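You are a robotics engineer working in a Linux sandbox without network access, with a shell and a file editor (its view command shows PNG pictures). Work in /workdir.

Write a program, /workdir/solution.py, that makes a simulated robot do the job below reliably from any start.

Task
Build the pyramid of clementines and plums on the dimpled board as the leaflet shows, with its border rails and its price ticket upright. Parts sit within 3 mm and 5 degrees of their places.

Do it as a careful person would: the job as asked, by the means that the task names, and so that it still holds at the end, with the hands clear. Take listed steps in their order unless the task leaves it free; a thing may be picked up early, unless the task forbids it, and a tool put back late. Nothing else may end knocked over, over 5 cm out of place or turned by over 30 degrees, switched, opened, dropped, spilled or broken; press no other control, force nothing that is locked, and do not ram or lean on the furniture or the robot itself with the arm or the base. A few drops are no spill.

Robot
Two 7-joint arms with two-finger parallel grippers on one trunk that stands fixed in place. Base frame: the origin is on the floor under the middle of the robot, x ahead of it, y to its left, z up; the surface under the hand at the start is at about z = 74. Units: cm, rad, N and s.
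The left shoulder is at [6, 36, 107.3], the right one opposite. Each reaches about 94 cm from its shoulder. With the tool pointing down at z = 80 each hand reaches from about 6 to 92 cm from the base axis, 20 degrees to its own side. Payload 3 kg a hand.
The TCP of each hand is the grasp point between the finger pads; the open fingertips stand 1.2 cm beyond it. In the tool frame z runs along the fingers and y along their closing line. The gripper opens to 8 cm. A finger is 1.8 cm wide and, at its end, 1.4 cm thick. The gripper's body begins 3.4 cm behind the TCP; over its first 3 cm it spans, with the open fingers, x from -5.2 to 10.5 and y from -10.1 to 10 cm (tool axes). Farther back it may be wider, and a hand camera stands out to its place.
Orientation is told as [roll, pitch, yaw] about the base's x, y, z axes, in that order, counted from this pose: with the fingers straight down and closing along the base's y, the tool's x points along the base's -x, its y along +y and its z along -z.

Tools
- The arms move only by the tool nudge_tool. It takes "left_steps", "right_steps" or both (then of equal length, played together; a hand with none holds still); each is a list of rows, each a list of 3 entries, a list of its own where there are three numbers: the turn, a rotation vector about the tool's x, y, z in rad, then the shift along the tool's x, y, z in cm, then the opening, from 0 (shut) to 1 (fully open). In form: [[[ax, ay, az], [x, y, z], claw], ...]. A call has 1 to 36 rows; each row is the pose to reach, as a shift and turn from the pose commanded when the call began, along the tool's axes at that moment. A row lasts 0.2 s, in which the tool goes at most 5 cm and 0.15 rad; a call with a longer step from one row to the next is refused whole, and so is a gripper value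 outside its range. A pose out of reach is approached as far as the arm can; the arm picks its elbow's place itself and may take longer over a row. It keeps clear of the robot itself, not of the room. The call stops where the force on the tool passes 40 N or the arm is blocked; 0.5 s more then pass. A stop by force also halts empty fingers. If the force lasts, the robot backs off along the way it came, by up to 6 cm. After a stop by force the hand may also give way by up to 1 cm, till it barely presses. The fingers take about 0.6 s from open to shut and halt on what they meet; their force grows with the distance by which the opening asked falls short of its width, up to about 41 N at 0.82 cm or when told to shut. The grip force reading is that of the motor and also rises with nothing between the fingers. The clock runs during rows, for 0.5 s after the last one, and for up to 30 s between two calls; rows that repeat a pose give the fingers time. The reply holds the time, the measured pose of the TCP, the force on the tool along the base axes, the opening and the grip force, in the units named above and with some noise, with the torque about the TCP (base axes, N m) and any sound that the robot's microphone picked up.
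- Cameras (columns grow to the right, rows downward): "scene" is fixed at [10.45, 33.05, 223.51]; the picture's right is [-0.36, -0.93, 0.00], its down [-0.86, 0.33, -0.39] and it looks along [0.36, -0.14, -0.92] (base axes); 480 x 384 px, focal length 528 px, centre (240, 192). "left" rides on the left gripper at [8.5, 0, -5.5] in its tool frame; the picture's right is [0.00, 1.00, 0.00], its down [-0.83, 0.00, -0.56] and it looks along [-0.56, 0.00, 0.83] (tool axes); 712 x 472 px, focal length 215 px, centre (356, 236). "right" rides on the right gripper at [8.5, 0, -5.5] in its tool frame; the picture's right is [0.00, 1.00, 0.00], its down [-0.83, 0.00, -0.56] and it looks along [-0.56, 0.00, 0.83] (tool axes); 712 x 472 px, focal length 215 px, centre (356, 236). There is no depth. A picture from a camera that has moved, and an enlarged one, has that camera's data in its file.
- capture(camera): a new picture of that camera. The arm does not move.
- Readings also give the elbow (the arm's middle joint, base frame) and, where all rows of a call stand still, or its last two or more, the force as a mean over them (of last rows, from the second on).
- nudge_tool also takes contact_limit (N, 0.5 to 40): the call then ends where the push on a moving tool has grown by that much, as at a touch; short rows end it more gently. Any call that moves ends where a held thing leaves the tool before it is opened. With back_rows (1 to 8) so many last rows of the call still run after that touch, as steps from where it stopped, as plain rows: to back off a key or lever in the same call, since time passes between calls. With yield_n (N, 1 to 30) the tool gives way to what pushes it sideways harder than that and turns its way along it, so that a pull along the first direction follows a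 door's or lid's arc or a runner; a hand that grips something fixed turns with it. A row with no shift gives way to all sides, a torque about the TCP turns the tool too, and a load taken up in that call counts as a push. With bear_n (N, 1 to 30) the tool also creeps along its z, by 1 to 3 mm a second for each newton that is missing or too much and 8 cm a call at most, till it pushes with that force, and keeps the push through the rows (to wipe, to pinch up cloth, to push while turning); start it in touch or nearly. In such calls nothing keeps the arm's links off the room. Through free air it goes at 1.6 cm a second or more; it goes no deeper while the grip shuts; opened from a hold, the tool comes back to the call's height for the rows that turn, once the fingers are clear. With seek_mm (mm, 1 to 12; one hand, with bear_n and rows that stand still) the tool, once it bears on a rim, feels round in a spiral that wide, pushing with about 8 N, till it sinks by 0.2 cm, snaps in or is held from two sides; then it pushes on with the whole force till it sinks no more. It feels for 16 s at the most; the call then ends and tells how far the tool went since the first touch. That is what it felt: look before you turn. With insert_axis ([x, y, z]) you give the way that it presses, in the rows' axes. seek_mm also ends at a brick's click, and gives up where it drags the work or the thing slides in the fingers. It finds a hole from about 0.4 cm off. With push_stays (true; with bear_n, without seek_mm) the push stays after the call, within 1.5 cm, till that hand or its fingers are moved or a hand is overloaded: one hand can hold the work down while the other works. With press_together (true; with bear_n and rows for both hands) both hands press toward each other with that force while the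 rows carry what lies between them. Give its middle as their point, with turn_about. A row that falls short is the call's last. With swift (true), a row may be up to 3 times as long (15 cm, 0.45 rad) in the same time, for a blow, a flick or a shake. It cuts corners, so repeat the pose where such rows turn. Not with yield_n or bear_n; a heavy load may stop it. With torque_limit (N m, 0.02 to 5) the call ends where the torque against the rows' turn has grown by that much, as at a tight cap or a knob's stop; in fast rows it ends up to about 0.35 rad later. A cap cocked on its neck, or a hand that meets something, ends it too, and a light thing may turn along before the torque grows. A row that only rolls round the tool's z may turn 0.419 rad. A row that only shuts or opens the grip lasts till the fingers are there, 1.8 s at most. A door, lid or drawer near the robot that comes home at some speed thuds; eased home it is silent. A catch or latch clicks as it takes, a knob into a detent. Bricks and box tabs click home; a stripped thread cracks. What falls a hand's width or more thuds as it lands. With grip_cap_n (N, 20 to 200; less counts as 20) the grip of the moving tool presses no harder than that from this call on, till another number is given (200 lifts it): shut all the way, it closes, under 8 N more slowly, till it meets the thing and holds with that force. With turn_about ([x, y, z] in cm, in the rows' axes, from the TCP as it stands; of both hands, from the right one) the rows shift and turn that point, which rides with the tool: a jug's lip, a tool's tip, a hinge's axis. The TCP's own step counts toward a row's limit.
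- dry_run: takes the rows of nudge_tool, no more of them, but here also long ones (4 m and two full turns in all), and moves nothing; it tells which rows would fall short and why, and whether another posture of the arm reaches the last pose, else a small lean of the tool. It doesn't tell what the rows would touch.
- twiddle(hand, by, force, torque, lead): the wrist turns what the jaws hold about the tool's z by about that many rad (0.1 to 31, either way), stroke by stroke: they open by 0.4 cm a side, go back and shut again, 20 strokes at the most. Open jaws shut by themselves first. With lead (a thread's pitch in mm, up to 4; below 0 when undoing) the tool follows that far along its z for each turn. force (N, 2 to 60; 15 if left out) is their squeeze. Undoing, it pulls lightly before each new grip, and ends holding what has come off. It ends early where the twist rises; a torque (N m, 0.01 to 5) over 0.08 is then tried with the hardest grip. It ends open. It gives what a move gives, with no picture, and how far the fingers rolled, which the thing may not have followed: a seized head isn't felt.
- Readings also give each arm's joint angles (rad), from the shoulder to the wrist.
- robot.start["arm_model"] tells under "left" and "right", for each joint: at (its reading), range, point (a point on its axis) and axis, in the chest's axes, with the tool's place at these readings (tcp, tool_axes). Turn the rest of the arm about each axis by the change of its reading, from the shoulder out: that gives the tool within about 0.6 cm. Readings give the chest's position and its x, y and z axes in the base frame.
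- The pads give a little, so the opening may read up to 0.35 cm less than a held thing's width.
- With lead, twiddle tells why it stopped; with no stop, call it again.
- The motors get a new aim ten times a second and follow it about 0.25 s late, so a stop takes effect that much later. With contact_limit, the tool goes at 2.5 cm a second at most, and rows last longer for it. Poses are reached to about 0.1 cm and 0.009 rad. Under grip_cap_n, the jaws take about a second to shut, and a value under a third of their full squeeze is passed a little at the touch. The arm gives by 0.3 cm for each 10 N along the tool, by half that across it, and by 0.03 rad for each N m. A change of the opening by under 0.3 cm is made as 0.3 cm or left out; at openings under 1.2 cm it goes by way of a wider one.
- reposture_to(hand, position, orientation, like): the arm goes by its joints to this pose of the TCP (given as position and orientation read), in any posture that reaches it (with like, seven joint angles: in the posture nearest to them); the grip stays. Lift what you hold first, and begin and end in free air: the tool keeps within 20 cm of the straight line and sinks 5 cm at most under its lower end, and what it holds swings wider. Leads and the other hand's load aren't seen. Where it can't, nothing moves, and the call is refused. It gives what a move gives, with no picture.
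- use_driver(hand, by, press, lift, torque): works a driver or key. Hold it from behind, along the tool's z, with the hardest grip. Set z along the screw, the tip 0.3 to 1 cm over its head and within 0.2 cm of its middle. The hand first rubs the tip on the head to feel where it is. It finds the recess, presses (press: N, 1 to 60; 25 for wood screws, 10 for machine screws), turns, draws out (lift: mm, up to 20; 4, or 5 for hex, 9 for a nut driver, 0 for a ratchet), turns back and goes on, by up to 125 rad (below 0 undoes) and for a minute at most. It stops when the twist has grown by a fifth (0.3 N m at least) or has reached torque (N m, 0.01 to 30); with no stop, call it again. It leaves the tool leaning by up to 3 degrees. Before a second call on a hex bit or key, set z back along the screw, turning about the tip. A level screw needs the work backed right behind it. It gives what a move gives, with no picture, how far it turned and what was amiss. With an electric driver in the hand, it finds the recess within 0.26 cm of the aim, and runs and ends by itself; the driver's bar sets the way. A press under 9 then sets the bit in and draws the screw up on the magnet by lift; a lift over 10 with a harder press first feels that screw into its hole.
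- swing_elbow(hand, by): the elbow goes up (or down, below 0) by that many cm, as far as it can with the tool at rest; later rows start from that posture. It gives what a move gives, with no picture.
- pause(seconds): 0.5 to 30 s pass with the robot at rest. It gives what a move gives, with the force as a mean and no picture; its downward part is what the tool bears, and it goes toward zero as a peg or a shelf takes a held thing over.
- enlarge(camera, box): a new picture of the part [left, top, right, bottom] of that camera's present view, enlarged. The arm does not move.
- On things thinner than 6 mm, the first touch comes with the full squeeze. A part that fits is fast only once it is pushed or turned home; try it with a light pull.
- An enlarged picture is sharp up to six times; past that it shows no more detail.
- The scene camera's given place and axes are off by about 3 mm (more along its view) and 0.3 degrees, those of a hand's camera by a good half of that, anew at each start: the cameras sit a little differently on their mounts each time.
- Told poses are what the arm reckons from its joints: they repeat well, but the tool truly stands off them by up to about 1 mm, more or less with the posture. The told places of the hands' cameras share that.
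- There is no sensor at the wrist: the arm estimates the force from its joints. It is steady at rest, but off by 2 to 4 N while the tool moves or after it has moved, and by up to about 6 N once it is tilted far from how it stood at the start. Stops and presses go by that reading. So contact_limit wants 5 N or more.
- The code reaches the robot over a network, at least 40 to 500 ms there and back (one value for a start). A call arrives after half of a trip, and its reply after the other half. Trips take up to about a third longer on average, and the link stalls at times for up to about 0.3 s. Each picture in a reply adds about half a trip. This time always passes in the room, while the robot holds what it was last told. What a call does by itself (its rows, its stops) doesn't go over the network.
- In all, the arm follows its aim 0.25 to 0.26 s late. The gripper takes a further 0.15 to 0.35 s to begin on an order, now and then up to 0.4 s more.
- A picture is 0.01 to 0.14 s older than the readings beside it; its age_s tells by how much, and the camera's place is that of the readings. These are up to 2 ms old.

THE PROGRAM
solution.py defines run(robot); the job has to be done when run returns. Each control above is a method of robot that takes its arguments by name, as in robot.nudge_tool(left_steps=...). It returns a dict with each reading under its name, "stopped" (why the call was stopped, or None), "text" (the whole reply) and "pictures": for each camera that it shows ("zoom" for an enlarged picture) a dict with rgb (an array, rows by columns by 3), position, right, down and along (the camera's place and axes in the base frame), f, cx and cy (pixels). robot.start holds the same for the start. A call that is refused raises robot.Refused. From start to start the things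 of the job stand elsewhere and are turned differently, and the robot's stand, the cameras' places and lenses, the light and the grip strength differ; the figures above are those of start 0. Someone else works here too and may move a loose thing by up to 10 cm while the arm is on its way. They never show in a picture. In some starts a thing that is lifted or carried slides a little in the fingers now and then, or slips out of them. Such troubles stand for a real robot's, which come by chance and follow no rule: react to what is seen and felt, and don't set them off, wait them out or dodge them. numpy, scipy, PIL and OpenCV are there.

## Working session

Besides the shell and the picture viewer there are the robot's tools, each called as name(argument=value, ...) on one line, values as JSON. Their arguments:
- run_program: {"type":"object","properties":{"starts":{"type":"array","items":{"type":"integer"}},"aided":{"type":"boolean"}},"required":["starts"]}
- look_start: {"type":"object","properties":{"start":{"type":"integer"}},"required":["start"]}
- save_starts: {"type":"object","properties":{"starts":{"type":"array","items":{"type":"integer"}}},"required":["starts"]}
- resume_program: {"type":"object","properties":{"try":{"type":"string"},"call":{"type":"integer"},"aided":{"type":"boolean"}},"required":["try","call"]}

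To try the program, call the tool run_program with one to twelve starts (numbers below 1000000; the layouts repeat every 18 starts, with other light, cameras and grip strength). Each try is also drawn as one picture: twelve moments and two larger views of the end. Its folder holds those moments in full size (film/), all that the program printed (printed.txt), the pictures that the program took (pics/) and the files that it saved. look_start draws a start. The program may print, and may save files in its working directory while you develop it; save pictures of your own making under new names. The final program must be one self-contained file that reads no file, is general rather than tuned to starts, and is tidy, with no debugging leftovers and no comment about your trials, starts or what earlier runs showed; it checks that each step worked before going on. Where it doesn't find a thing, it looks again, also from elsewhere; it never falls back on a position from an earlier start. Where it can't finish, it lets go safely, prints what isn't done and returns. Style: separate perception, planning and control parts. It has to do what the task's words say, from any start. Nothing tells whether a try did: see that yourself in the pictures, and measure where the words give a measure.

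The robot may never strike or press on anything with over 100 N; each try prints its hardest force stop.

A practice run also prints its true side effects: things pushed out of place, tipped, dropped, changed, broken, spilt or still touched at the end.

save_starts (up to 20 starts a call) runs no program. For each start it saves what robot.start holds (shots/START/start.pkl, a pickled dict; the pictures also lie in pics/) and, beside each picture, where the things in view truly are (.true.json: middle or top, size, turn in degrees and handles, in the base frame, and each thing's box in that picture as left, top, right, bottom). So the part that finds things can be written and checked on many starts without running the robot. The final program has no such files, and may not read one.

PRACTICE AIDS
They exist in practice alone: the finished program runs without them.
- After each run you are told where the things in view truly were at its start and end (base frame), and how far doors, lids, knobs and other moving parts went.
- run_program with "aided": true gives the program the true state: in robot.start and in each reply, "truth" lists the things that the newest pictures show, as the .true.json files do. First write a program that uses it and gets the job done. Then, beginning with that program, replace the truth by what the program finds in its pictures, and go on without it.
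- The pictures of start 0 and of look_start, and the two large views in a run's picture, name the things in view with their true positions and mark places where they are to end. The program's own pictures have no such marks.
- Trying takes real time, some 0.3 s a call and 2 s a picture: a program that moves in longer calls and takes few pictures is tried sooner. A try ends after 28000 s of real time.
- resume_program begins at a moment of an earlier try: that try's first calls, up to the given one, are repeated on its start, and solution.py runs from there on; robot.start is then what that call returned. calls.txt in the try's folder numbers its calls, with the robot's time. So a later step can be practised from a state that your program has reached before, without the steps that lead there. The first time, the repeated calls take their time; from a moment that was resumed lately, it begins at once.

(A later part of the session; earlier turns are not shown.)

View /tmp/b.png

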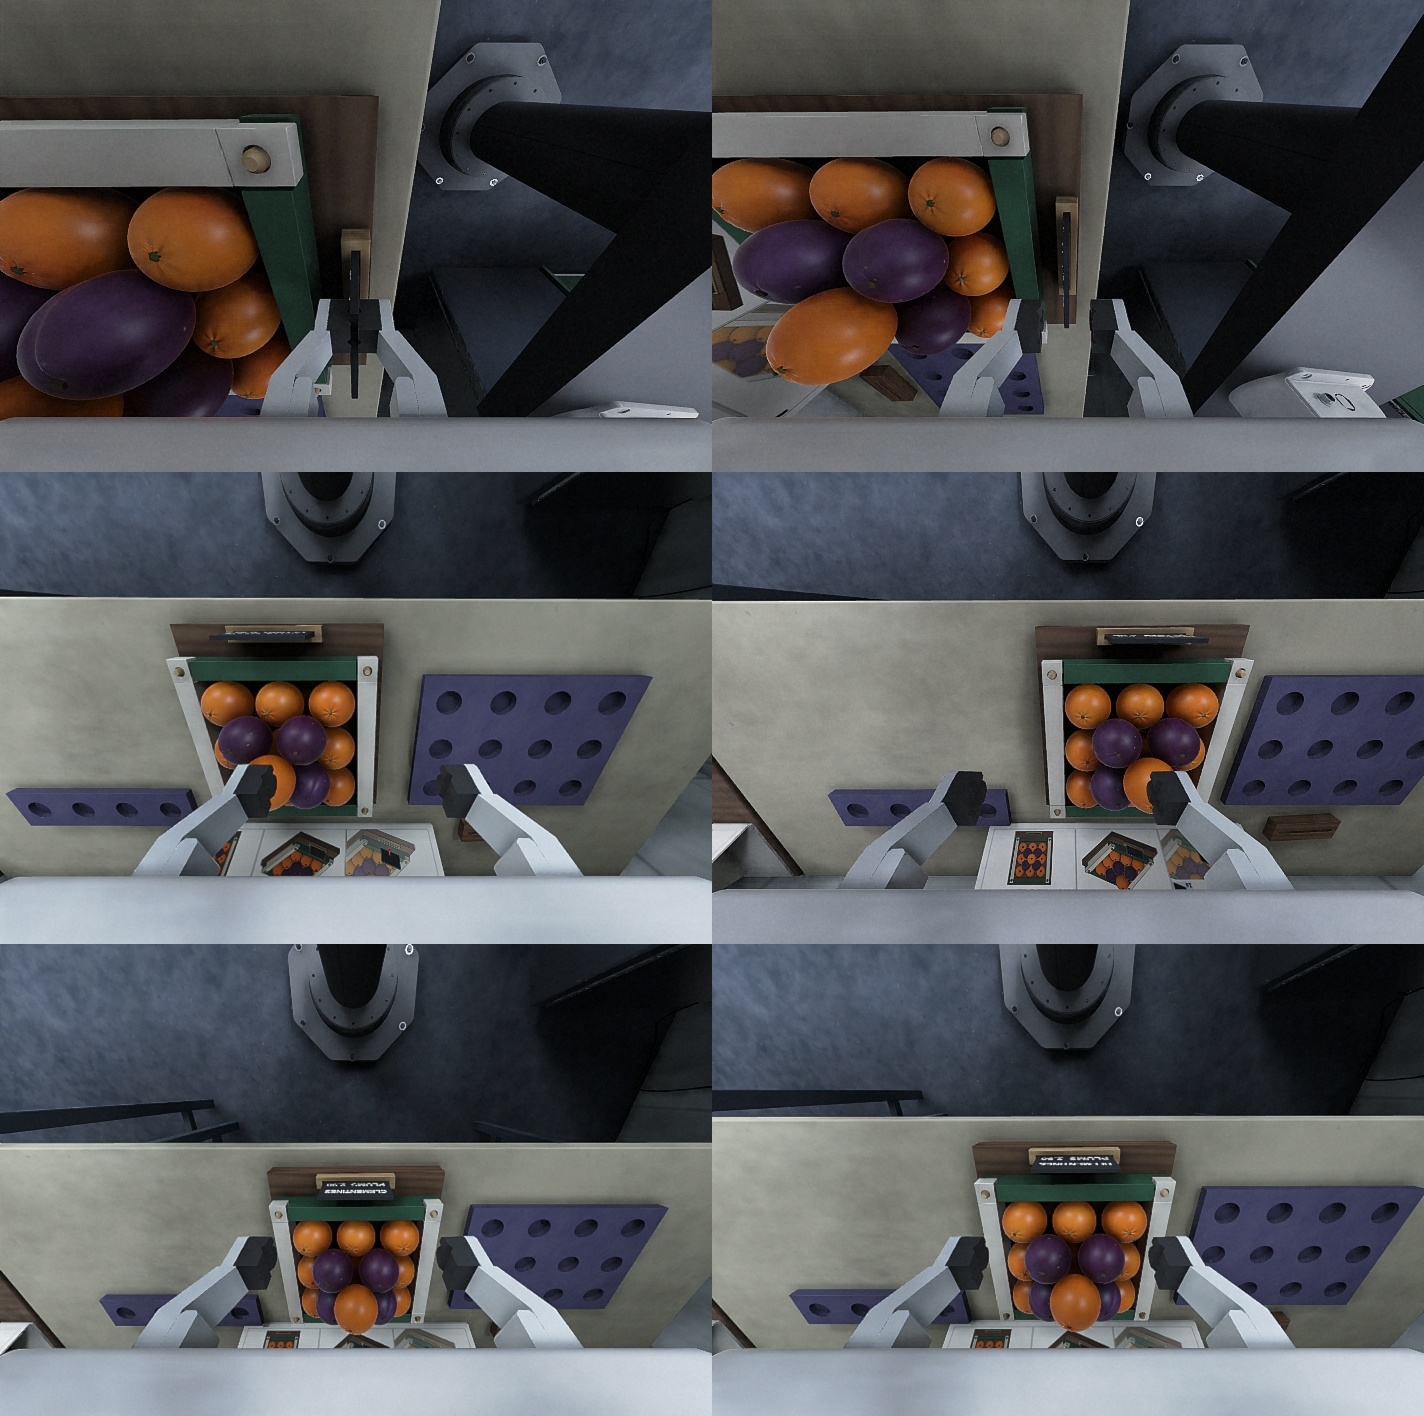

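```bash
cd /workdir && cat dev/load.py && cat src/d_scene.py
```

```text
import pickle,glob,numpy as np
np.set_printoptions(precision=2,suppress=True,linewidth=200)
src=''.join(open(f).read() for f in sorted(glob.glob('/workdir/src/*.py')))
def note(*a): print(*a)
exec(compile(src,'solution','exec'),globals())
from PIL import Image
_View=View
def View(d,cam,gap): return _View(d,cam,told_pose(d)@CAMERA_MOUNT.inv(),gap)
def survey(i):
    D=pickle.load(open(glob.glob(f'/workdir/runs/*_start{i}/survey.pkl')[0],'rb'))
    cams={'L':Camera(),'R':Camera()}
    V={k:View(D[k],cams[k[0]],8.0) for k in D}
    for k in V: V[k].rgb=D[k]['rgb']
    T={(t['name'],tuple(t['centre'])):t for k in D for t in D[k]['truth']}
    import json
    for c in ['scene','left','right']:
        for t in json.load(open(f'/workdir/shots/{i}/pics/000_{c}.true.json'))['things']: T[(t['name'],tuple(t['centre']))]=t
    return V,cams,list(T.values())
def draw(view,things,scale=2,box=None,reach=0.2):
    im=cv2.resize(view.rgb,None,fx=scale,fy=scale,interpolation=cv2.INTER_CUBIC)
    for t in things:
        s=Sighting(t,view,things,reach)
        if not s.count: continue
        px=view.project(s.points);m=s.misses(Pose(),view.pose)
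        for p,w,e in zip(px,s.weights,m):
            c=(0,255,0) if w>.5 and abs(e)<.9 else (255,0,0)
            q=np.round((p+.5)*scale-.5).astype(int); im[q[1]:q[1]+1+(scale>1),q[0]:q[0]+1+(scale>1)]=c
    return im[::-1,::-1]
import json
def pic(path,cam,gap=8.0):
    d=json.load(open(path+'.json')); d['rgb']=np.array(Image.open(path+'.png').convert('RGB'))
    v=View(d,cam,gap); v.rgb=d['rgb']; return v
def state(path):
    d=pickle.load(open(path,'rb')); s=Scene(); s.table=Thing("table",Pose(*d["table"]))
    for k,p,R,pl in d["things"]:
        t=Thing(k,Pose(p,R)); t.place=None if pl is None else PLACES[pl]; s.things.append(t)
    for t,r in zip(s.things,d.get("rolls",[])): t.roll=r
    s.last_seen=d.get("last")
    s.leaflet=[t for t in s.things if t.kind=="leaflet"][0]; s.board=[t for t in s.things if t.kind=="board"][0]
    cams={}
    for n,(o,b) in zip(('left','right'),d['cams']):
        cams[n]=Camera(); cams[n].offset,cams[n].balance=o,b
    return s,cams
def look(run,n):
    import sys; sys.path.insert(0,'/workdir/dev')
    from cap import captures
    run='/workdir/runs/'+run; f=open(run+'/looks.pkl','rb')
    while True:
        d=pickle.load(f)
        if d['n']>=n: break
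    pickle.dump(d,open('/tmp/_s.pkl','wb')); s,cams=state('/tmp/_s.pkl')
    for t,h in zip(s.things,d['holds']): t.hold=h and Pose(*h)
    return s,pic(captures(run)[d['n']],cams[d['arm']],d['gap'])
def looks(run):
    f=open('/workdir/runs/'+run+'/looks.pkl','rb')
    while True:
        try: yield pickle.load(f)
        except EOFError: return


# ======================================================================================================
# Perception: keeping track of the things
# ======================================================================================================

PARTS = {kind: sum(place.kind == kind for place in PLACES) for kind in WIDTH}
SIDEWAYS = [(x, y, 0, 0, 0, 0) for x, y in ((1.2, 0), (-1.2, 0), (0, 1.2), (0, -1.2))]
LEANS = [(0, 0, 0, lean, 0, 0) for lean in both(0.1)]
SLIDES = sorted(((x, 0, z, 0, pitch, 0) for x in (0, 1.1, -1.1, 2.2, -2.2) for z in (0, -0.7)
                 for pitch in (0, 0.12, -0.12, 0.26, -0.26)), key=lambda slide: norm(np.array(slide) * [1, 1, 1, 9, 9, 9]))[1:]


class Scene:
    def __init__(self):
        self.table = self.leaflet = self.board = self.last_seen = None
        self.things, self.false_tickets = [], 0

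    def loose(self, kind=None):
        return [thing for thing in self.things if thing.kind in ([kind] if kind else PARTS)
                and not thing.place and not thing.hold]

    def placed(self):
        return [thing for thing in self.things if thing.place]

    def beside_board(self):
        return [thing for thing in self.things if thing is not self.board and not thing.place]

    def empty(self, places):
        return [place for place in places if not any(thing.place is place for thing in self.things)]

    def missing(self, kind=None):
        kinds = [kind] if kind else PARTS
        return sum(PARTS[k] for k in kinds) - sum(thing.kind in kinds for thing in self.things)

    def on_board(self, thing):
        return self.board.solids[0].distance(thing.pose.p * [1, 1, 0] + Z * TABLE_Z) < 0.5

    def holders_of(self, thing):
        """The holder, if this is the ticket and stands in it."""
        return [holder for holder in self.things if (thing.kind, thing.roll, holder.kind) == ("ticket", 0, "holder")
                and norm(holder.pose.p - thing.pose.p) < 1.5]

    def space(self, *but):
        return Space(self.table, [thing for thing in self.things if thing not in but and not thing.hold])

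    def forget(self, thing):
        note("lost", thing.kind, thing.pose.p)
        self.things.remove(thing)
        self.last_seen = thing.pose.p

    def felt_nothing(self, thing):
        """An empty holder can look much like one with the ticket in it, so more is asked of the next sighting."""
        if self.holders_of(thing):
            self.false_tickets += 1
            self.forget(thing)

    def seat(self, thing, place):
        thing.pose, thing.hold, thing.place = self.board.pose @ place.pose, None, place

    def move_board(self, pose):
        self.board.pose = pose
        for thing in self.placed():
            self.seat(thing, thing.place)

    def find_setting(self, views):
        """The table and the leaflet."""
        self.table = find_table(views)
        if self.table:
            for view in views[-2:]:
                set_balance(view, self.table)
            self.leaflet = find_leaflet(views, self.table)
        self.things = [self.leaflet] if self.leaflet else []
        return bool(self.leaflet)

    def refine_setting(self, views):
        fit(self.table, views, self.things, reaches=(1.0, 0.5, 0.3))
        self.leaflet.pose = Pose(self.leaflet.pose.p, self.table.pose.R)
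        fit(self.leaflet, views, self.things, ON_A_LEVEL[:3] + NO_TURN, (1.0, 0.6, 0.3))

    def locate_board(self, views):
        """The support and the pose of the best fit of the board.  One that was seen before has not turned round."""
        headings = [self.board.pose.yaw] if self.board else degrees(0, 270, 90)
        return find_board(views, self.table, self.beside_board(), [thing.place for thing in self.placed()], headings)

    def find_board(self, view):
        support, pose = self.locate_board([view])
        note("  find board", support, pose.p, np.degrees(pose.yaw))
        if support < (0.55 if self.placed() else 0.75):
            return False
        if not self.board:
            self.board = Thing("board", pose)
            self.things.append(self.board)
        self.move_board(pose)
        return True

    def discover(self, views):
        """Searches the views for the parts that are not accounted for.  One that lies in its place counts as placed."""
        fallen = self.last_seen is not None
        known = len(self.things)
        for kind in FRUITS:
            if self.missing(kind):
                self.things += find_fruits(kind, self.missing(kind), views, self.table, self.things, fallen)
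        for kind in RAILS:
            if self.missing(kind):
                self.things += find_rails(kind, self.missing(kind), views, self.table, self.things, fallen)
        note("found", [(t.kind, t.pose.p.round(1).tolist(), t.roll) for t in self.things[known:]][:3])
        if self.missing("ticket"):
            others = [thing for thing in self.things if thing.kind != "holder"]
            found = find_ticket(views, self.table, others, min(0.4 + 0.2 * self.false_tickets, 0.9))
            self.things = others + list(found) if found else self.things
        if self.missing("ticket") and fallen:
            self.things += filter(None, [find_flat_ticket(views, self.table, self.things)])
        for place in self.empty(PLACES):
            for thing in self.loose(place.kind):
                if place.miss(self.board, thing.pose)[0] < 1.2 and not thing.roll and self.sits(place, views, thing):
                    self.seat(thing, place)
            if place.kind not in FRUITS and self.missing(place.kind) and self.empty([place]) and self.sits(place, views):
                self.things.append(Thing(place.kind, self.board.pose))
                self.seat(self.things[-1], place)

    def track_board(self, view):
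        """Brings the board's pose up to date.  Fails unless it is about where it was, and fits no better a dimple farther on."""
        fit_from = functools.partial(fit_board, places=[thing.place for thing in self.placed()], views=[view],
                                     others=self.beside_board(), freedom=(1, 1, 0.03, 1e-4, 1e-4, 0.1))
        support, pose = fit_from(self.board.pose)
        change = self.board.pose.inv() @ pose
        if support < 0.85 or norm(change.p) > 0.3: note("  board", support, change.p, np.degrees(change.yaw))
        rivals = (fit_from(pose @ Pose((x, y, 0)))[0] for x, y in DIMPLES if (x == 0) != (y == 0))
        if support < 0.55 or norm(pose.p - self.board.pose.p) > 1.0 or support < 0.85 and max(rivals) > support:
            return False
        self.move_board(pose)
        return True

    def track_held(self, thing, view):
        """Finds how the part really lies between the fingers."""
        thing.pose = view.tool @ thing.hold
        if thing.kind in FRUITS:
            support = refit(thing, [view], self.things, (0.3, 0.1, 0.3) + NO_TURN, [], (0.9, 0.5, 0.3, 0.15))
        elif thing.flat:
            support = refit(thing, [view], self.things, (0.4, 0.05, 0.05, 0.02, 0.05, 0.01),
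                            [(x, 0, 0, 0, 0, 0) for x in both(0.5)], SHORT_OF_TEXT)
        elif thing.kind == "ticket":
            support = fit_edge_on(thing, view, max(TABLE_Z + SLOT_TOP - thing.pose.p[2], 0))
            fit(thing, [view], self.things, (1e-3, 0.1, 1e-3, 0.005, 1e-4, 0.005), (0.2, 0.12, 0.08))
        else:
            reaches = (0.8, 0.5, 0.3, 0.15, 0.1)
            support = fit(thing, [view], self.things, (0.05, 0.1, 0.08, 0.003, 0.01, 0.01), reaches[2:])[0]
            if support < 0.8:
                thing.pose = view.tool @ thing.hold
                support = refit(thing, [view], self.things, (0.5, 0.1, 0.3, 0.003, 0.08, 0.01), SLIDES, reaches)
        change = (view.tool @ thing.hold).inv() @ thing.pose
        if thing.kind not in FRUITS or support < 0.6 or norm(change.p) > 0.3: note("  held", support, change.p, np.degrees(rotation_vector(change.R)))
        if support > 0.45:
            thing.hold = view.tool.inv() @ thing.pose
        thing.pose = view.tool @ thing.hold
        return support > 0.45

    def track_loose(self, view, wanted=None, enough=0.7):
        """Brings the loose parts near the camera up to date, and looks for those that are no longer where they were.
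        The wanted one has to show enough of its edges."""
        count = len(self.things)
        for thing in self.loose():
            if thing is wanted or norm(thing.pose.p - view.pose.p) < 28 and in_sight(thing, view, self.things) > 0.7:
                before, fruit = thing.pose, thing.kind in FRUITS
                riders = self.holders_of(thing)
                if thing.flat:
                    support = fit_flat_ticket(thing, [view], self.things)
                else:
                    support = refit(thing, [view], self.things, freedom_of(thing), SIDEWAYS if thing is wanted else [],
                                    (0.9,) + REACHES, riders)
                coloured = not fruit or colour_share(thing, [view], self.things) > 0.6
                if thing is wanted and (support < 0.85 or norm(thing.pose.p - before.p) > 0.5 or not fruit) or support < 0.3 or not coloured: note("  loose", thing.kind, support, coloured, thing.pose.p - before.p)
                if support < (enough if thing is wanted else 0.2 if fruit else 0.4) - 0.2 * len(riders) or not coloured:
                    self.forget(thing)
                elif support < 0.7 and thing is not wanted:
                    carry(thing, riders, before)
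        if len(self.things) < count:
            self.discover([view])

    def seen_at(self, place, views, but):
        """The right part as the views show it at a place, with the support of its edges and its share of colour."""
        thing = Thing(place.kind, self.board.pose @ place.pose)
        others = [other for other in self.things if other is not but]
        if place.kind == "ticket":
            support = refit(thing, views, others, IN_A_SLOT, LEANS)
        else:
            support = fit(thing, views, others, (0.5, 0.5, 0.3) + NO_TURN if place.kind in FRUITS else ON_PEGS)[0]
        return thing, support, colour_share(thing, views, others)

    def evidence(self, place, views, but):
        """How well the views show the edges, and the colour, of the right part sitting at a place."""
        thing, support, share = self.seen_at(place, views, but)
        distance, angle = place.miss(self.board, thing.pose)
        if place.kind not in FRUITS or support < 0.6 or share < 0.7 or distance > 0.25: note("  sits", place.kind, support, share, distance, np.degrees(angle))
        return support * (distance < 0.6 and angle < np.radians(5)), share

    def sits(self, place, views, but=None):
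        edges, colour = self.evidence(place, views, but)
        return edges > 0.5 and place.kind not in FRUITS or edges > 0.3 and colour > 0.55 and place.kind not in RAILS

    def inspect(self, views):
        """Forgets the placed parts whose places lie open to a view and do not show them."""
        for thing in self.placed():
            clear = [view for view in views if in_sight(thing, view, self.things) > 0.6]
            if clear and sum(self.evidence(thing.place, clear, thing)) < 0.8:
                self.forget(thing)
```

```bash
cd /workdir && cat src/b_vision.py
```

```text
# ======================================================================================================
# Perception: pictures, colours and edges
# ======================================================================================================

DARK_INSIDE = np.ones(3) / np.sqrt(3)
BRIGHT_INSIDE = -DARK_INSIDE
ANY_STEP = np.zeros(3)
GREEN_INSIDE = np.array([1.0, -1.0, 0.0]) * 2.0
RED_INSIDE = -GREEN_INSIDE
ORANGE_INSIDE = np.array([-1.0, 0.3, 0.7])


def told_pose(picture):
    return Pose(picture["position"], np.array([picture["right"], picture["down"], picture["along"]], float).T)


class Camera:
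    """How far a hand camera sits off its told place, and the colour in which it sees the table top."""

    def __init__(self):
        self.offset = np.zeros(6)
        self.balance = np.ones(3, np.float32)


class View:
    """One picture of a hand camera."""

    def __init__(self, picture, camera, tool, gap):
        self.told, self.camera, self.f = told_pose(picture), camera, picture["f"]
        self.centre = np.array([picture["cx"], picture["cy"]]) - 0.5
        self.tool, self.hand = tool, [part.placed(tool) for part in finger_solids(gap) + [HAND_OUTLINE]]
        self.image = cv2.GaussianBlur(np.asarray(picture["rgb"], np.float32), (0, 0), 0.7)
        self.image /= np.percentile(self.image[:410, :, 1], 75)
        self.size = np.array(self.image.shape[1::-1])
        self.slopes = [cv2.Sobel(self.image, -1, 1 - k, k, ksize=3, scale=1 / 8) for k in (0, 1)]

    @property
    def pose(self):
        return self.told.changed(self.camera.offset)

    def project(self, points, pose=None):
        local = (pose or self.pose).into(points)
        return self.centre + self.f * local[..., :2] / np.maximum(local[..., 2:], 1e-3)

    def sees(self, points, solids=(), own=()):
        """Which points lie in the picture, hidden neither by the hand nor by solids nor by their own thing."""
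        eye, pixels = self.pose.p, self.project(points)
        seen = ((pixels > 3) & (pixels < self.size - 4)).all(-1)
        for parts, grow in ((self.hand, 0.25), (solids, 0.12), (own, -0.04)):
            for part in parts:
                seen[seen] = ~part.hides(eye, points[seen], grow)
        return seen

    def sample(self, image, pixels):
        pixels = pixels.astype(np.float32)
        return cv2.remap(image, pixels[..., 0], pixels[..., 1], cv2.INTER_LINEAR, borderMode=cv2.BORDER_REPLICATE)

    def shade(self, name, pixels):
        """How much the pixels have the named colour, from 0 to 1; or their log brightness."""
        logs = np.log(self.sample(self.image, pixels) / self.camera.balance + 0.04)
        light = logs[..., 1]
        red, blue = logs[..., 0] - light, logs[..., 2] - light
        if name == "light":
            return light
        if name == "clementine":
            return ramp(red, 0.22, 0.36) * ramp(red - blue, 0.55, 0.8)
        if name == "plum":
            return ramp(red, 0.08, 0.18) * ramp(blue, 0.12, 0.25)
        if name == "green rail":
            return ramp(red, -0.15, -0.3) * ramp(blue, 0.25, 0.12)
        if name == "brown":
            return ramp(red, 0.07, 0.14) * ramp(blue, 0.1, 0.02) * ramp(red - blue, 0.75, 0.55)
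        if name == "table":
            return ramp(np.hypot(red, blue), 0.08, 0.04) * ramp(light, -1.2, -0.8)
        if name == "tray":
            return ramp(blue, 0.3, 0.42) * ramp(red, -0.25, -0.15)
        if name == "ticket":
            return ramp(light, -0.7, -1.1) * ramp(red, 0.1, 0.03) * ramp(blue, 0.4, 0.28)
        return ramp(np.hypot(red + 0.03, blue - 0.1), 0.2, 0.12) * ramp(light, -0.1, 0.25)

    def trace(self, points, tangents, outwards, cues, reach):
        """Looks across each model edge, up to reach cm, for the edge in the picture.
        Returns the edges' normals, the pixels found and how strong the edges are there."""
        pixels = self.project(points)
        along = unit(self.project(points + 0.05 * tangents) - pixels)
        normals = along[:, ::-1] * [1, -1]
        normals *= np.where(((self.project(points + 0.05 * outwards) - pixels) * normals).sum(-1) < 0, -1, 1)[:, None]
        span = np.maximum(reach * self.f / self.pose.into(points)[:, 2], 2.0)
        steps = np.linspace(-1, 1, 41)
        line = pixels[:, None] + normals[:, None] * (span[:, None] * steps)[..., None]
        slope = sum(self.sample(self.slopes[k], line + side * along[:, None]) * normals[:, k, None, None]
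                    for k in (0, 1) for side in (-1, 0, 1)) / (3 * self.camera.balance)
        grey = slope.mean(-1, keepdims=True)
        answer = np.where(cues.any(-1)[:, None], (slope * cues[:, None]).sum(-1), norm(grey + 2.5 * (slope - grey)))
        peaks = (answer[:, 1:-1] >= answer[:, :-2]) & (answer[:, 1:-1] > answer[:, 2:])
        best = 1 + np.argmax(peaks * answer[:, 1:-1] * np.exp(-steps[1:-1] ** 2), axis=1)
        rows = np.arange(len(points))
        strength = np.maximum(answer[rows, best], 0) * peaks[rows, best - 1]
        crest = np.maximum(answer - 0.7 * strength[:, None], 0)
        crest *= np.abs(steps - steps[best][:, None]) * span[:, None] < np.maximum(1.5, 0.06 * span[:, None])
        middle = (crest * steps).sum(1) / (crest.sum(1) + 1e-9)
        return normals, pixels + normals * (middle * span)[:, None], strength


class Edges:
    """Points on a thing's edges, in its own frame.  An edge with two faces counts only as an outline."""

    def __init__(self):
        self.rows = np.zeros((0, 6, 3))

    def add(self, points, tangents, outwards, cue, faces=(0 * X, 0 * X)):
        self.rows = np.concatenate([self.rows, np.stack(np.broadcast_arrays(points, tangents, outwards, cue, *faces), 1)])
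        return self

    def line(self, a, b, outward, cue, step, faces=(0 * X, 0 * X)):
        a, b = np.array(a, float), np.array(b, float)
        count = max(2, int(norm(b - a) / step))
        shares = (np.arange(count) + 0.75) / (count + 0.5)
        return self.add(a + shares[:, None] * (b - a), unit(b - a), outward, cue, faces)

    def rectangle(self, x, y, z, cue, step):
        for k, side in enumerate((-1, 1)):
            self.line((x[k], y[0], z), (x[k], y[1], z), side * X, cue, step)
            self.line((x[0], y[k], z), (x[1], y[k], z), side * Y, cue, step)
        return self

    def circle(self, centre, radius, cue, count):
        angles = np.arange(count) * 2 * np.pi / count
        spokes = np.stack([np.cos(angles), np.sin(angles), 0 * angles], 1)
        return self.add(centre + radius * spokes, np.cross(Z, spokes), spokes, cue)

    def prism(self, profile, half, cue, step):
        """The outline of a profile (x, z; anticlockwise) that is drawn out along y."""
        corners = [np.array([x, 0, z], float) for x, z in profile]
        for before, a, b in zip(np.roll(corners, 1, 0), corners, np.roll(corners, -1, 0)):
            face, last = unit(np.cross(Y, b - a)), unit(np.cross(Y, a - before))
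            for side in (-Y, Y):
                self.line(a + side * half, b + side * half, face + side, cue, step, (face, side))
            if last @ (b - a) < 0:
                self.line(a - Y * half, a + Y * half, face + last, cue, min(step, 0.3), (face, last))
        return self

    def placed(self, pose):
        self.rows[:, [0, 1, 2, 4, 5]] = self.rows[:, [0, 1, 2, 4, 5]] @ pose.R.T
        self.rows[:, 0] += pose.p
        return self

    def keep_upper_faces(self):
        self.rows = self.rows[(self.rows[:, 4:, 2] > 0.9).any(1)]
        self.rows[:, 2, 2] = self.rows[:, 4:] = 0

    def facing(self, eye):
        sides = [((eye - self.rows[:, 0]) * self.rows[:, k]).sum(-1) for k in (4, 5)]
        return self.rows[sides[0] * sides[1] <= 0]


def oblong(half, top):
    return [(-half, 0), (half, 0), (half, top), (-half, top)]


def model_edges():
    board = Edges().prism(oblong(BOARD_X[1], BOARD_TOP), np.ptp(BOARD_Y) / 2, RED_INSIDE, 1.0)
    board.rows[:, 0, 1] += np.mean(BOARD_Y)
    for x, y in DIMPLES:
        board.circle(np.array([x, y, BOARD_TOP]), DIMPLE_R, DARK_INSIDE, 24)
    for half, cue in ((SLOT_BLOCK_HALF, BRIGHT_INSIDE), (SLOT_HALF, DARK_INSIDE)):
        board.rectangle(both(half[0]), SLOT_Y + np.array(both(half[1])), SLOT_TOP, cue, 0.5)
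    leaflet = Edges().line(*LEAFLET_FACE.out([-Y * LEAFLET_HALF, Y * LEAFLET_HALF]), -Z, BRIGHT_INSIDE, 0.7)
    for side in (-Y, Y):
        leaflet.line(*LEAFLET_FACE.out([side * LEAFLET_HALF, side * LEAFLET_HALF + Z * LEAFLET_SLANT]), side,
                     BRIGHT_INSIDE, 0.7)
    table = Edges().prism(oblong(TABLE_HALF[0], TABLE_THICK), TABLE_HALF[1], BRIGHT_INSIDE, 1.5)
    table.rows = table.rows[table.rows[:, 0, 0] < TABLE_HALF[0]]
    table.rows[:, 0, 2] -= TABLE_THICK
    return {"board": board, "leaflet": leaflet, "table": table,
            "holder": Edges().prism(oblong(HOLDER_HALF[0], HOLDER_TOP), HOLDER_HALF[1], RED_INSIDE, 0.4)}


def rail_edges(kind, roll):
    """A white rail has the shape of a green one upside down.  Only its upper faces stand out from the table."""
    tab, white = RAIL_TOP / 2, kind == "white rail"
    profile = [(-RAIL_HALF, 0), (RAIL_HALF, 0), (RAIL_HALF, tab), (RAIL_BODY, tab), (RAIL_BODY, RAIL_TOP),
               (-RAIL_BODY, RAIL_TOP), (-RAIL_BODY, tab), (-RAIL_HALF, tab)]
    roll = (roll + 2 * white) % 4
    edges = Edges().prism(profile, RAIL_SIDE, BRIGHT_INSIDE if white else GREEN_INSIDE, 0.4).placed(rolled(kind, roll))
    if white:
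        edges.keep_upper_faces()
    for x in both(PEG_AT) if roll % 2 == 0 else ():
        edges.circle(np.array([x, 0, RAIL_TOP if roll else tab]), HOLE_R, DARK_INSIDE, 20)
    return edges


def ticket_edges(roll):
    """A flat ticket may border on hollows that are darker than itself."""
    edges = Edges().prism(oblong(TICKET_HALF[0], TICKET_TOP), TICKET_HALF[1], ANY_STEP if roll % 2 else DARK_INSIDE, 0.25)
    return edges.placed(rolled("ticket", roll))


EDGES = {(kind, 0): edges for kind, edges in model_edges().items()}
EDGES.update({(kind, roll): rail_edges(kind, roll) for kind in RAILS for roll in range(4)})
EDGES.update({("ticket", roll): ticket_edges(roll) for roll in range(4)})


def edges_from(thing, eye):
    """The rows (point, tangent, outward, cue) of the thing's edges as they face an eye."""
    eye = thing.pose.into(eye)
    if thing.kind not in FRUITS:
        return EDGES[thing.kind, thing.roll].facing(eye)
    share = min(FRUIT_R / norm(eye), 0.95)
    axes = np.linalg.svd(eye[None])[2][[1, 2, 0]]
    axes[1:] = np.cross(unit(eye), axes[0]), unit(eye)
    cue = ORANGE_INSIDE if thing.kind == "clementine" else ANY_STEP
    rows = Edges().circle(Z * FRUIT_R * share, FRUIT_R * np.sqrt(1 - share ** 2), cue, 48).rows
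    rows[:, :3] = rows[:, :3] @ axes
    return rows


class Sighting:
    """The edges of one thing as they were traced in one view."""

    def __init__(self, thing, view, others, reach):
        rows = edges_from(thing, view.pose.p)
        own = [] if thing.kind in FRUITS else thing.solids
        rows = rows[view.sees(thing.pose.out(rows[:, 0]), solids_of(others, thing), own)]
        self.view, self.points, self.count = view, thing.pose.out(rows[:, 0]), len(rows)
        self.crosswise = np.abs(rows[:, 1, 0]) < 0.7
        if self.count:
            self.normals, self.pixels, strength = view.trace(
                self.points, rows[:, 1] @ thing.pose.R.T, rows[:, 2] @ thing.pose.R.T, rows[:, 3], reach)
            self.weights = ramp(strength, 0.01, 0.03)
            self.scale = view.f / view.pose.into(self.points)[:, 2]

    def misses(self, motion, camera_pose):
        """How many pixels each model edge lies off the traced one once the thing has made a motion."""
        return ((self.view.project(motion.out(self.points), camera_pose) - self.pixels) * self.normals).sum(-1)


ON_A_LEVEL = (3.0, 3.0, 1e-3, 1e-4, 1e-4, 0.3)
PROPPED_UP = (3.0, 3.0, 1.0, 1e-4, 0.15, 0.3)
LYING = (3.0, 3.0, 0.5, 0.1, 0.1, 0.3)
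ON_PEGS = (0.3, 0.3, 0.3, 0.01, 0.03, 0.03)
IN_A_SLOT = (0.03, 0.1, 0.03, 0.05, 0.003, 0.01)
NO_TURN = (1e-4, 1e-4, 1e-4)
REACHES, SHORT_OF_TEXT = (0.7, 0.45, 0.25, 0.15), (0.35, 0.35, 0.25, 0.15)


def freedom_of(thing):
    """How far a loose thing may well be off."""
    if thing.kind in FRUITS:
        return (1, 1, 0.3) + NO_TURN
    return PROPPED_UP if thing.kind in RAILS and abs(thing.pose.p[2] - TABLE_Z) > 0.05 else ON_A_LEVEL


def carry(thing, riders, pose):
    motion = pose @ thing.pose.inv()
    for member in (thing, *riders):
        member.pose = motion @ member.pose


def fit(thing, views, others, freedom=ON_A_LEVEL, reaches=REACHES, riders=()):
    """Moves the thing, with its riders, onto its edges in the views; freedom tells how far it may well be off along
    and about its own axes.  Returns the share of the edge points in sight that were found, and their number."""
    start, freedom, twist = thing.pose, np.array(freedom), np.zeros(6)
    for reach in reaches:
        sightings = [s for s in (Sighting(m, view, others, reach) for m in (thing, *riders) for view in views) if s.count]
        if sum(s.count for s in sightings) < 8:
            return 0.0, 0
        weights = np.concatenate([s.weights for s in sightings])
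        scales = np.concatenate([s.scale for s in sightings])
        eyes, back = [s.view.pose for s in sightings], thing.pose.inv()

        def misses(t):
            motion = start.changed(t) @ back
            return np.concatenate([s.misses(motion, eye) for s, eye in zip(sightings, eyes)])

        for _ in range(4):
            miss = misses(twist)
            slopes = np.stack([(misses(twist + d) - miss) * 1e4 for d in np.eye(6) * 1e-4], 1)
            trust = weights * np.minimum(scales / 6, 1) ** 2 / (1 + (miss / np.maximum(0.5, 0.25 * reach * scales)) ** 2) ** 2
            twist = twist - np.linalg.solve(slopes.T * trust @ slopes + np.diag(freedom ** -2),
                                            slopes.T * trust @ miss + twist / freedom ** 2)
        carry(thing, riders, start.changed(twist))
    found = weights * (np.abs(misses(twist)) < np.maximum(1.0 if len(views) == 1 else 1.4, 0.07 * scales))
    share, ends = np.average(found, weights=scales ** 2), np.concatenate([s.crosswise for s in sightings])
    if thing.kind in RAILS and ends.sum() > 4:  # only its ends tell where a rail lies along its length
        share *= min(0.4 + found[ends].mean(), 1)
    return float(share), len(found)


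def refit(thing, views, others, freedom, nudges, reaches=REACHES, riders=()):
    """Like fit, but starts again from nudged poses as long as the edges are not found well.  Keeps the best fit."""
    best, start, pose = 0.0, thing.pose, thing.pose
    for nudge in [np.zeros(6), *nudges]:
        carry(thing, riders, start.changed(np.array(nudge, float)))
        support, count = fit(thing, views, others, freedom, reaches, riders)
        if count > 12 and support > best + 0.05:
            best, pose = support, thing.pose
        if best > 0.75:
            break
    carry(thing, riders, pose)
    return best


def fit_edge_on(ticket, view, sunk):
    """A ticket between the fingers is seen edge-on.  How it has slid and swung in its plane shows only in the steps of
    brightness at its three corners in sight; no other step may lie between those, except at the pads.  Points of the
    plane are complex numbers.  sunk is how deep it stands in a slot.  Returns the share of the corners that were found."""
    grip, eye = (complex(*ticket.pose.into(point)[::2]) for point in (view.tool.p, view.pose.p))
    near = np.sign(eye.real) * TICKET_HALF[0]
    corners = np.array([complex(-near, TICKET_TOP), complex(near, TICKET_TOP), complex(near, sunk)])

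    def slid(points, slip):
        return grip + complex(*slip[:2]) + (points - grip) * np.exp(1j * slip[2])

    def bearings(slip):
        return np.angle((slid(corners, slip) - eye) / (grip - eye))

    sweep = np.linspace(-0.9, 0.9, 901)
    line = eye + (grip - eye) * np.exp(1j * sweep)
    points = np.outer(line.real, X) + np.outer(line.imag, Z) + np.outer((-0.06, 0, 0.06), Y)[:, None]
    light = view.sample(view.image, view.project(ticket.pose.out(points))).mean((0, 2)) + 0.04
    steps = np.abs(gaussian_filter1d(light, 2, order=1)) / gaussian_filter1d(light, 15)
    grain = np.median(steps[(sweep > bearings(np.zeros(3)).min()) & (sweep < bearings(np.zeros(3)).max())])
    peaks = [peak for peak in find_peaks(steps, 4 * grain)[0] if abs(sweep[peak]) > 0.13]
    angles, marks = np.append(sweep[peaks], 0), np.append(ramp(steps[peaks], 3 * grain, 8 * grain), 0)
    options = []
    for choice in itertools.product(*([-1, *np.flatnonzero(np.abs(angles[:-1] - at) < 0.2)] for at in bearings(np.zeros(3)))):
        seen, weights = angles[list(choice)], marks[list(choice)]
        result = least_squares(lambda s: np.append((bearings(s) - seen) * weights / 0.003, s / (0.2, 0.3, 0.06)), np.zeros(3))
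        at = bearings(result.x)
        strays = marks @ ((angles > at.min()) & (angles < at.max()) & (np.abs(angles - at[:, None]).min(0) > 0.012))
        options.append((weights.sum() - 0.7 * strays - 0.4 * np.log1p(3 * result.cost) - result.cost / 40, weights.mean(), result.x))
    _, support, slip = max(options, key=lambda option: option[0])
    foot = slid(0, slip)
    ticket.pose = ticket.pose.changed(np.array([foot.real, 0, foot.imag, 0, -slip[2], 0]))
    return float(support)


def calibrate(camera, board, views, others):
    """Finds how the camera sits on its mount from views of the board with the hand turned differently.
    The unknowns are the camera's offset, the board's x, y and yaw, and the arm's own error in each view."""
    doubt = np.array([0.1, 0.1, 0.25, 0.005, 0.005, 0.004, 3.0, 3.0, 0.3] + [0.06, 0.06, 0.06] * len(views))
    start, state = board.pose, np.concatenate([camera.offset, np.zeros(len(doubt) - 6)])
    own = [start] * len(views)
    for reach in (0.6, 0.3, 0.15):
        sightings = [Sighting(Thing("board", pose), view, [o for o in others if o is not board], reach)
                     for pose, view in zip(own, views)]

        def poses(s):
            return [(start @ Pose.level(s[6], s[7], 0, s[8])).shifted(error) for error in s[9:].reshape(-1, 3)]

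        def misses(s):
            parts = [g.misses(new @ old.inv(), g.view.told.changed(s[:6])) * g.weights
                     for g, new, old in zip(sightings, poses(s), own) if g.count]
            return np.concatenate(parts + [1.2 * s / doubt])

        state = least_squares(misses, state, x_scale=doubt, loss="soft_l1", f_scale=0.4).x
        camera.offset, own = state[:6], poses(state)
    board.pose = start @ Pose.level(state[6], state[7], 0, state[8])
```

```bash
cd /workdir && cat src/c_search.py
```

```text
# ======================================================================================================
# Perception: searching the table for things
# ======================================================================================================

RAIL_NUDGES = [(x, 0, 0, 0, 0, yaw) for x, yaw in ((1.2, 0), (-1.2, 0), (0, 0.06), (0, -0.06))]


class Chart:
    """What some views show of level planes over a part of the room, as maps with rows along x."""

    def __init__(self, views, low, high, cell, solids=()):
        self.views, self.low, self.cell, self.solids = views, np.array(low, float), cell, solids
        self.x, self.y = np.meshgrid(np.arange(low[0], high[0], cell), np.arange(low[1], high[1], cell), indexing="ij")
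        self.planes = {}

    def plane(self, z):
        if z not in self.planes:
            points = np.stack([self.x, self.y, np.full_like(self.x, z)], -1)
            self.planes[z] = []
            for view in self.views:
                coarse = view.sees(points[::2, ::2], self.solids)
                seen = coarse.repeat(2, 0).repeat(2, 1)[:self.x.shape[0], :self.x.shape[1]]
                weight = seen * (30 / norm(points - view.pose.p)) ** 4
                self.planes[z].append((view, view.project(points), weight))
        return self.planes[z]

    def map(self, name, z, unseen=0.0):
        total, weights = 1e-4 * unseen, 1e-4
        for view, pixels, weight in self.plane(z):
            total, weights = total + weight * view.shade(name, pixels), weights + weight
        return (total / weights).astype(np.float32)

    def pits(self, z, radius):
        """How much darker a disc is than the ring around it."""
        light = self.map("light", z)
        return ramp(self.correlate(light, [(ring(1.5 * radius), 1), (ring(0.65 * radius), -1)]), 0.03, 0.3)

    def correlate(self, image, groups, yaw=0.0):
        """At each cell, the weighted sum of the image's means over groups of points around it."""
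        size = int(max(norm(points).max() for points, _ in groups) / self.cell) + 2
        kernel = np.zeros((2 * size + 1, 2 * size + 1), np.float32)
        for points, weight in groups:
            cells = np.rint(points @ turn(Z * yaw)[:2, :2].T / self.cell).astype(int) + size
            np.add.at(kernel, (cells[:, 0], cells[:, 1]), weight / len(points))
        return cv2.filter2D(image.astype(np.float32), -1, kernel, borderType=cv2.BORDER_CONSTANT)

    def match(self, layers, yaws, z, count=1, apart=1.5):
        """The best level poses for a template of layers (map, groups), each with its score."""
        best, best_yaw = np.full(self.x.shape, -np.inf), np.zeros(self.x.shape)
        for yaw in yaws:
            score = sum(self.correlate(image, groups, yaw) for image, groups in layers)
            best_yaw[score > best] = yaw
            best = np.maximum(best, score)
        found = []
        for _ in range(count):
            at = np.unravel_index(np.argmax(best), best.shape)
            found.append((float(best[at]), Pose.level(self.x[at], self.y[at], z, best_yaw[at])))
            best[np.hypot(self.x - self.x[at], self.y - self.y[at]) < apart] = -np.inf
        return found


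def patch(x, y, step=0.25):
    spans = [np.linspace(a, b, int((b - a) / step) + 1) for a, b in (x, y)]
    return np.stack(np.meshgrid(*spans), -1).reshape(-1, 2)


def frame(x, y, inner, outer, step=0.25):
    """The points between two distances outside a rectangle (inside it, where they are below 0)."""
    points = patch((x[0] - outer, x[1] + outer), (y[0] - outer, y[1] + outer), step)
    return points[(np.abs(points - [np.mean(x), np.mean(y)]) - [np.ptp(x) / 2, np.ptp(y) / 2]).max(-1) >= inner]


def ring(radius):
    angles = np.arange(24) * np.pi / 12
    return radius * np.stack([np.cos(angles), np.sin(angles)], 1)


def disc(radius):
    points = patch(both(radius), both(radius))
    return points[norm(points) <= radius]


def degrees(first, last, step):
    return np.radians(np.arange(first, last + 1e-6, step))


def find_table(views):
    """The table top is brighter than what lies beyond its front and its ends."""
    chart = Chart(views, (0, -110), (125, 110), 1.0)
    light = chart.map("light", TABLE_Z, -1.0)
    depth, width = TABLE_HALF
    groups = []
    for side in (-1, 1):
        groups.append((patch(-depth + side * np.array([1.5, 1.5]), both(width), 1.0), side))
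        groups += [(patch((-depth, depth / 2), (end - np.sign(end) * side * 1.5,) * 2, 1.0), side / 2) for end in both(width)]
    score, pose = chart.match([(light, groups)], degrees(-20, 20, 1), TABLE_Z)[0]
    table = Thing("table", pose)
    return table if score > 0.5 and fit(table, views, [], reaches=(2.0, 1.2, 0.6, 0.3))[0] > 0.4 else None


def set_balance(view, table):
    """The commonest colour on the table top is its own."""
    points = patch((1 - TABLE_HALF[0], 6), both(TABLE_HALF[1] - 1), 0.5)
    points = table.pose.out(np.column_stack([points, 0 * points[:, 0]]))
    logs = np.log(view.sample(view.image, view.project(points[view.sees(points)])[None])[0] + 1e-3)
    logs = logs[logs[:, 1] > np.median(logs[:, 1]) - 0.1]
    chroma = logs - logs[:, 1:2]
    tint = np.median(chroma, axis=0)
    for share in (60, 40, 30):
        off = norm(chroma - tint)
        tint = np.median(chroma[off <= np.percentile(off, share)], axis=0)
    view.camera.balance = np.exp(tint)


def table_chart(views, table, cell=0.25, solids=()):
    corners = table.pose.out([(x, y, 0) for x in both(TABLE_HALF[0]) for y in both(TABLE_HALF[1])])
    return Chart(views, corners.min(0)[:2] - 1, corners.max(0)[:2] + 1, cell, solids)


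def find_leaflet(views, table):
    """The leaflet stands on the far half of the table.  Its foot is where its paper begins to hide the table top;
    only its side edges tell where it stands along that line."""
    chart = table_chart(views, table, 0.5)
    wide, sides = both(LEAFLET_HALF - 0.5), np.array([0, LEAFLET_HALF + 1.5])
    beside = np.concatenate([patch((-1.5, 1.5), both(1.0)) + side * sides for side in (-1, 1)])
    layers = [(chart.map("white", TABLE_Z), [(patch((0.5, 3), wide), 1), (patch((-2.5, -0.5), wide), -1), (beside, -0.5)]),
              (chart.map("table", TABLE_Z), [(patch((0.5, 8), wide), -1), (patch((-1.5, -0.5), wide), 0.5), (beside, 0.5)]),
              (chart.x < table.pose.p[0] + 3, [(np.zeros((1, 2)), -9)])]
    options = []
    for (_, pose), aside in itertools.product(chart.match(layers, [table.pose.yaw], TABLE_Z, 2, 3.0), range(-14, 15, 2)):
        leaflet = Thing("leaflet", pose @ Pose(Y * aside))
        options.append((fit(leaflet, views, [], ON_A_LEVEL[:5] + (1e-4,), (1.5, 1.0, 0.5, 0.3))[0], leaflet))
    support, leaflet = max(options, key=lambda option: option[0])
    return leaflet if support > 0.75 - 0.04 * len(views) else None


def fit_board(pose, places, views, others, freedom=ON_A_LEVEL):
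    """Fits a board that has these places filled, from a pose.  Returns the support and the level pose."""
    board, parts = Thing("board", pose), [Thing(place.kind, pose @ place.pose) for place in places]
    support, count = fit(board, views, others + parts + [board], freedom, riders=[p for p in parts if p.kind in RAILS])
    return support * (count > 40), board.pose.levelled()


def find_board(views, table, others, places, headings):
    """The board, by its dimples, its outline and its rails.  As the dimples repeat, several guesses are compared."""
    chart = table_chart(views, table, 0.3, solids_of(others))
    top = TABLE_Z + BOARD_TOP
    brown, bare = chart.map("brown", top), chart.map("table", top)
    inside, outside = frame(BOARD_X, BOARD_Y, -2.0, -0.5), frame(BOARD_X, BOARD_Y, 0.5, 1.5)
    layers = [(chart.pits(top, DIMPLE_R) * brown, [(DIMPLES, 1)]), (brown - bare, [(inside, 0.5), (outside, -0.3)])]
    bar = np.pad(patch(both(RAIL_BODY), both(0.7)), ((0, 0), (0, 1)))
    layers += [(chart.map(place.kind, top + RAIL_TOP), [(place.pose.out(bar)[:, :2], 0.25)])
               for place in places if place.kind in RAILS]
    guesses = [pose for heading in headings for _, pose in chart.match(layers, heading + degrees(-45, 45, 3), TABLE_Z, 3, 2.0)]
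    fits = [fit_board(pose, places, views, others) for pose in guesses]
    note("  guesses", sorted([round(f[0], 2) for f in fits])[::-1][:4])
    best = max(fits, key=lambda option: option[0])[1]
    fits = [fit_board(best.shifted([x, y, 0]), places, views, others) for x, y in ((0, 0), *(0.35 * unit(PEGS)))]
    return max(fits, key=lambda option: option[0])


def in_sight(thing, view, others):
    """The share of the thing's edges that a view shows."""
    points = thing.pose.out(edges_from(thing, view.pose.p)[:, 0])
    return view.sees(points, solids_of(others, thing)).mean()


def could_lie(rail, others):
    """Whether a rail rests on the table or the board, and runs through neither the board nor the leaflet nor another rail."""
    foot = rail.pose.out(np.linspace(-RAIL_BODY, RAIL_BODY, 9)[:, None] * X)
    solids = solids_of(other for other in others if other.kind in RAILS + ("board", "leaflet"))
    board = solids_of(other for other in others if other.kind == "board")
    rests = abs(foot[:, 2].min() - TABLE_Z) < 0.6 or any(solid.distance(foot).min() < 1.6 for solid in board)
    return rests and all(solid.distance(foot + Z * rail.height / 2).min() > 0.3 for solid in solids)


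def fit_rail(kind, pose, rolls, views, others):
    """The rail at about this pose, with the one of the rolls that fits best, or None."""
    options = []
    for roll in rolls:
        rail = Thing(kind, pose, roll)
        support = refit(rail, views, others, freedom_of(rail), RAIL_NUDGES, (1.0,) + REACHES)
        margin = support - (0.55 if not roll and pose.p[2] == TABLE_Z else 0.8)
        if margin > 0 and could_lie(rail, others) and max(in_sight(rail, view, others) for view in views) > 0.45:
            options.append((support + 0.2 * margin, rail))
    return max(options, key=lambda option: option[0])[1] if options else None


def find_rails(kind, count, views, table, others, fallen):
    """Up to count rails of a kind, besides those among the others.  A fallen one may have rolled over or lie on something."""
    chart = table_chart(views, table, solids=[s for other in others if other.kind == "leaflet" for s in other.solids])
    found = []
    for level, rolls in itertools.product((0, 1.3, 2.6, 4.6), ((0, 2), (1, 3))) if fallen else [(0, (0,))]:
        foot, top, side = TABLE_Z + level, height_of(kind, rolls[0]), height_of(kind, rolls[0] + 1) / 2
        length, holes = (RAIL_HALF, top) if kind == "white rail" and not rolls[0] else (RAIL_BODY, top / 2)
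        bar = [(patch(both(length - 0.2), both(side - 0.2)), 1), (frame(both(RAIL_HALF), both(side), 0.4, 1.0), -0.6)]
        layers = [(chart.map(kind, foot + top), bar),
                  (chart.pits(foot + holes, HOLE_R * 1.1), [(np.array([[-PEG_AT, 0], [PEG_AT, 0]]), 0.3 * (not rolls[0]))])]
        for score, pose in chart.match(layers, degrees(0, 178, 2), foot, count + 4, 2.5):
            if score > 0.55 and all(rail.solids[0].distance(pose.p + Z) > 0.3 for rail in others + found if rail.kind == kind):
                found += filter(None, [fit_rail(kind, pose, rolls, views, others + found)])
            if len(found) == count:
                return found
    return found


def face_of(part, eye):
    """Points that show a part's colour to an eye."""
    if part.kind in RAILS:
        return part.pose.out(np.insert(patch(both(RAIL_BODY - 0.5), both(0.5), 0.5), 2, RAIL_TOP, axis=1))
    if part.kind == "ticket":
        return part.pose.out(np.insert(patch(both(TICKET_HALF[0] - 0.5), (2.0, TICKET_TOP - 0.4), 0.4), 1, 0, axis=1))
    rim, to_eye = edges_from(part, eye)[::3, 0], unit(eye - part.pose.p)
    return part.pose.p + FRUIT_R * np.concatenate([unit(rim * share + to_eye * (1 - share) * 2) for share in (0.3, 0.5, 0.7)])


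def colour_share(part, views, others):
    """How much of the part's visible face has its colour; near views count most.  1 if next to none is visible."""
    total = weight = 1e-12
    for view in views:
        face, nearness = face_of(part, view.pose.p), norm(view.pose.p - part.pose.p) ** -4
        face = face[view.sees(face, solids_of(others, part))]
        if len(face) > 5:
            total += view.shade(part.kind, view.project(face)[None]).sum() * nearness
            weight += len(face) * nearness
    return total / weight


def find_fruits(kind, count, views, table, others, fallen):
    """Up to count fruits of a kind, besides those among the others.  A fallen one may lie on something."""
    chart = table_chart(views, table, 0.4, [s for other in others if other.kind == "leaflet" for s in other.solids])
    guesses = []
    for height in (2.8, 4.8, 7.2) if fallen else (2.8,):
        layers = [(chart.map(kind, TABLE_Z + height), [(disc(2.5), 1), (ring(3.4), -0.25)])]
        guesses += chart.match(layers, [0.0], TABLE_Z + height, 20, 3.0)
    found = []
    for score, pose in sorted(guesses, key=lambda guess: -guess[0]):
        known = [other for other in others + found if other.kind in FRUITS]
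        if score < 0.45 or len(found) == count or any(norm(pose.p - other.pose.p) < 3.0 for other in known):
            continue
        fruit = Thing(kind, pose)
        support, number = fit(fruit, views, others + found, (1.0, 1.0, 1.0) + NO_TURN, (1.0,) + REACHES)
        if support > 0.5 and number > 15 and colour_share(fruit, views, others + found) > 0.6 \
                and fruit.pose.p[2] > TABLE_Z + 1.8 and all(norm(fruit.pose.p - other.pose.p) > 4.3 for other in known):
            found.append(fruit)
    return found


def find_ticket(views, table, others, enough):
    """The ticket and the holder that it stands in, if both show enough of their edges."""
    chart = table_chart(views, table, solids=[s for other in others for s in other.solids])
    x, y = both(HOLDER_HALF[0]), both(HOLDER_HALF[1])
    face = patch(both(TICKET_HALF[0] - 0.2), (0, 0))
    layers = [(chart.map("brown", TABLE_Z + HOLDER_TOP, 0.3), [(frame(x, y, -0.9, -0.1), 1), (frame(x, y, 1.0, 2.0), -1)])]
    beyond = np.array([(end, 0) for end in both(TICKET_HALF[0] + 2.0)])
    layers += [(chart.map("ticket", TABLE_Z + height, 0.2), [(face, 0.3), (beyond, -0.3)]) for height in (2.0, 3.6, 5.2)]
    layers += [(chart.map("ticket", TABLE_Z + 6.5), [(face, -0.3)])]
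    best = None
    for _, pose in chart.match(layers, degrees(0, 177, 3), TABLE_Z, 4, 1.0):
        holder, ticket = Thing("holder", pose), Thing("ticket", pose.shifted(Z * TICKET_FOOT))
        support = fit(holder, views, others + [ticket])[0]
        ticket.pose = holder.pose.shifted(Z * TICKET_FOOT)
        support = min(support, fit(ticket, views, others + [holder], IN_A_SLOT)[0])
        ticket.pose = holder.pose.shifted(Z * TICKET_FOOT)
        note("  upright", support, colour_share(ticket, views, others + [holder]))
        if support > (best[0] if best else enough) and colour_share(ticket, views, others + [holder]) > 0.25:
            best = support, ticket, holder
    return best and best[1:]


def match_text(chart, levels, yaws):
    """The score and the pose of the best match of a flat ticket's two lines of text, which also tell its top from its foot."""
    text, blank = (np.concatenate([patch(both(3.3), (TICKET_TOP / 2 - height,) * 2) for height in lines])
                   for lines in (TEXT_LINES, BLANK_LINES))
    border, beyond = (frame(both(TICKET_HALF[0]), both(TICKET_TOP / 2), *span) for span in ((-0.4, -0.15), (0.15, 0.4)))
    matches = []
    for foot in TABLE_Z + np.array(levels):
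        layers = [(chart.map("light", foot + WIDTH["ticket"]), [(text, 1), (blank, -1)]),
                  (chart.map("ticket", foot + WIDTH["ticket"]), [(border, 1), (beyond, -0.5)])]
        matches += chart.match(layers, yaws, foot)
    return max(matches, key=lambda match: match[0])


def fit_flat_ticket(ticket, views, others):
    """Finds a ticket that lies on its face within a few cm of its pose, at any height.  Returns the support."""
    chart = Chart(views, ticket.pose.p[:2] - 8, ticket.pose.p[:2] + 8, 0.1)
    yaws = ticket.pose.yaw + np.pi * (ticket.roll == 3) + degrees(-10, 10, 2)
    (score, ticket.pose), ticket.roll = match_text(chart, np.arange(0, 2.5, 0.3), yaws), 1
    support = refit(ticket, views, others, LYING, [(0, 0, 0, *way, 0) for way in 0.3 * unit(PEGS)], SHORT_OF_TEXT)
    note("  flat", score, support, ticket.pose.p, np.degrees(ticket.pose.yaw), np.degrees(ticket.pose.tilt))
    return support * (score > 1.0)


def find_flat_ticket(views, table, others):
    chart = table_chart(views, table, solids=solids_of(other for other in others if other.kind == "leaflet"))
    ticket = Thing("ticket", match_text(chart, [TRAY_TOP / 2], degrees(0, 356, 4))[1], 1)
    return ticket if fit_flat_ticket(ticket, views, others) > 0.55 else None


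def tray_share(view, points, things):
    """The share of those points in sight that lie on one of the trays that the fruit came on."""
    points = points * [1, 1, 0] + Z * (TABLE_Z + TRAY_TOP)
    points = points[view.sees(points, solids_of(things))]
    return float(view.shade("tray", view.project(points)[None]).mean()) if len(points) else 0.5
```

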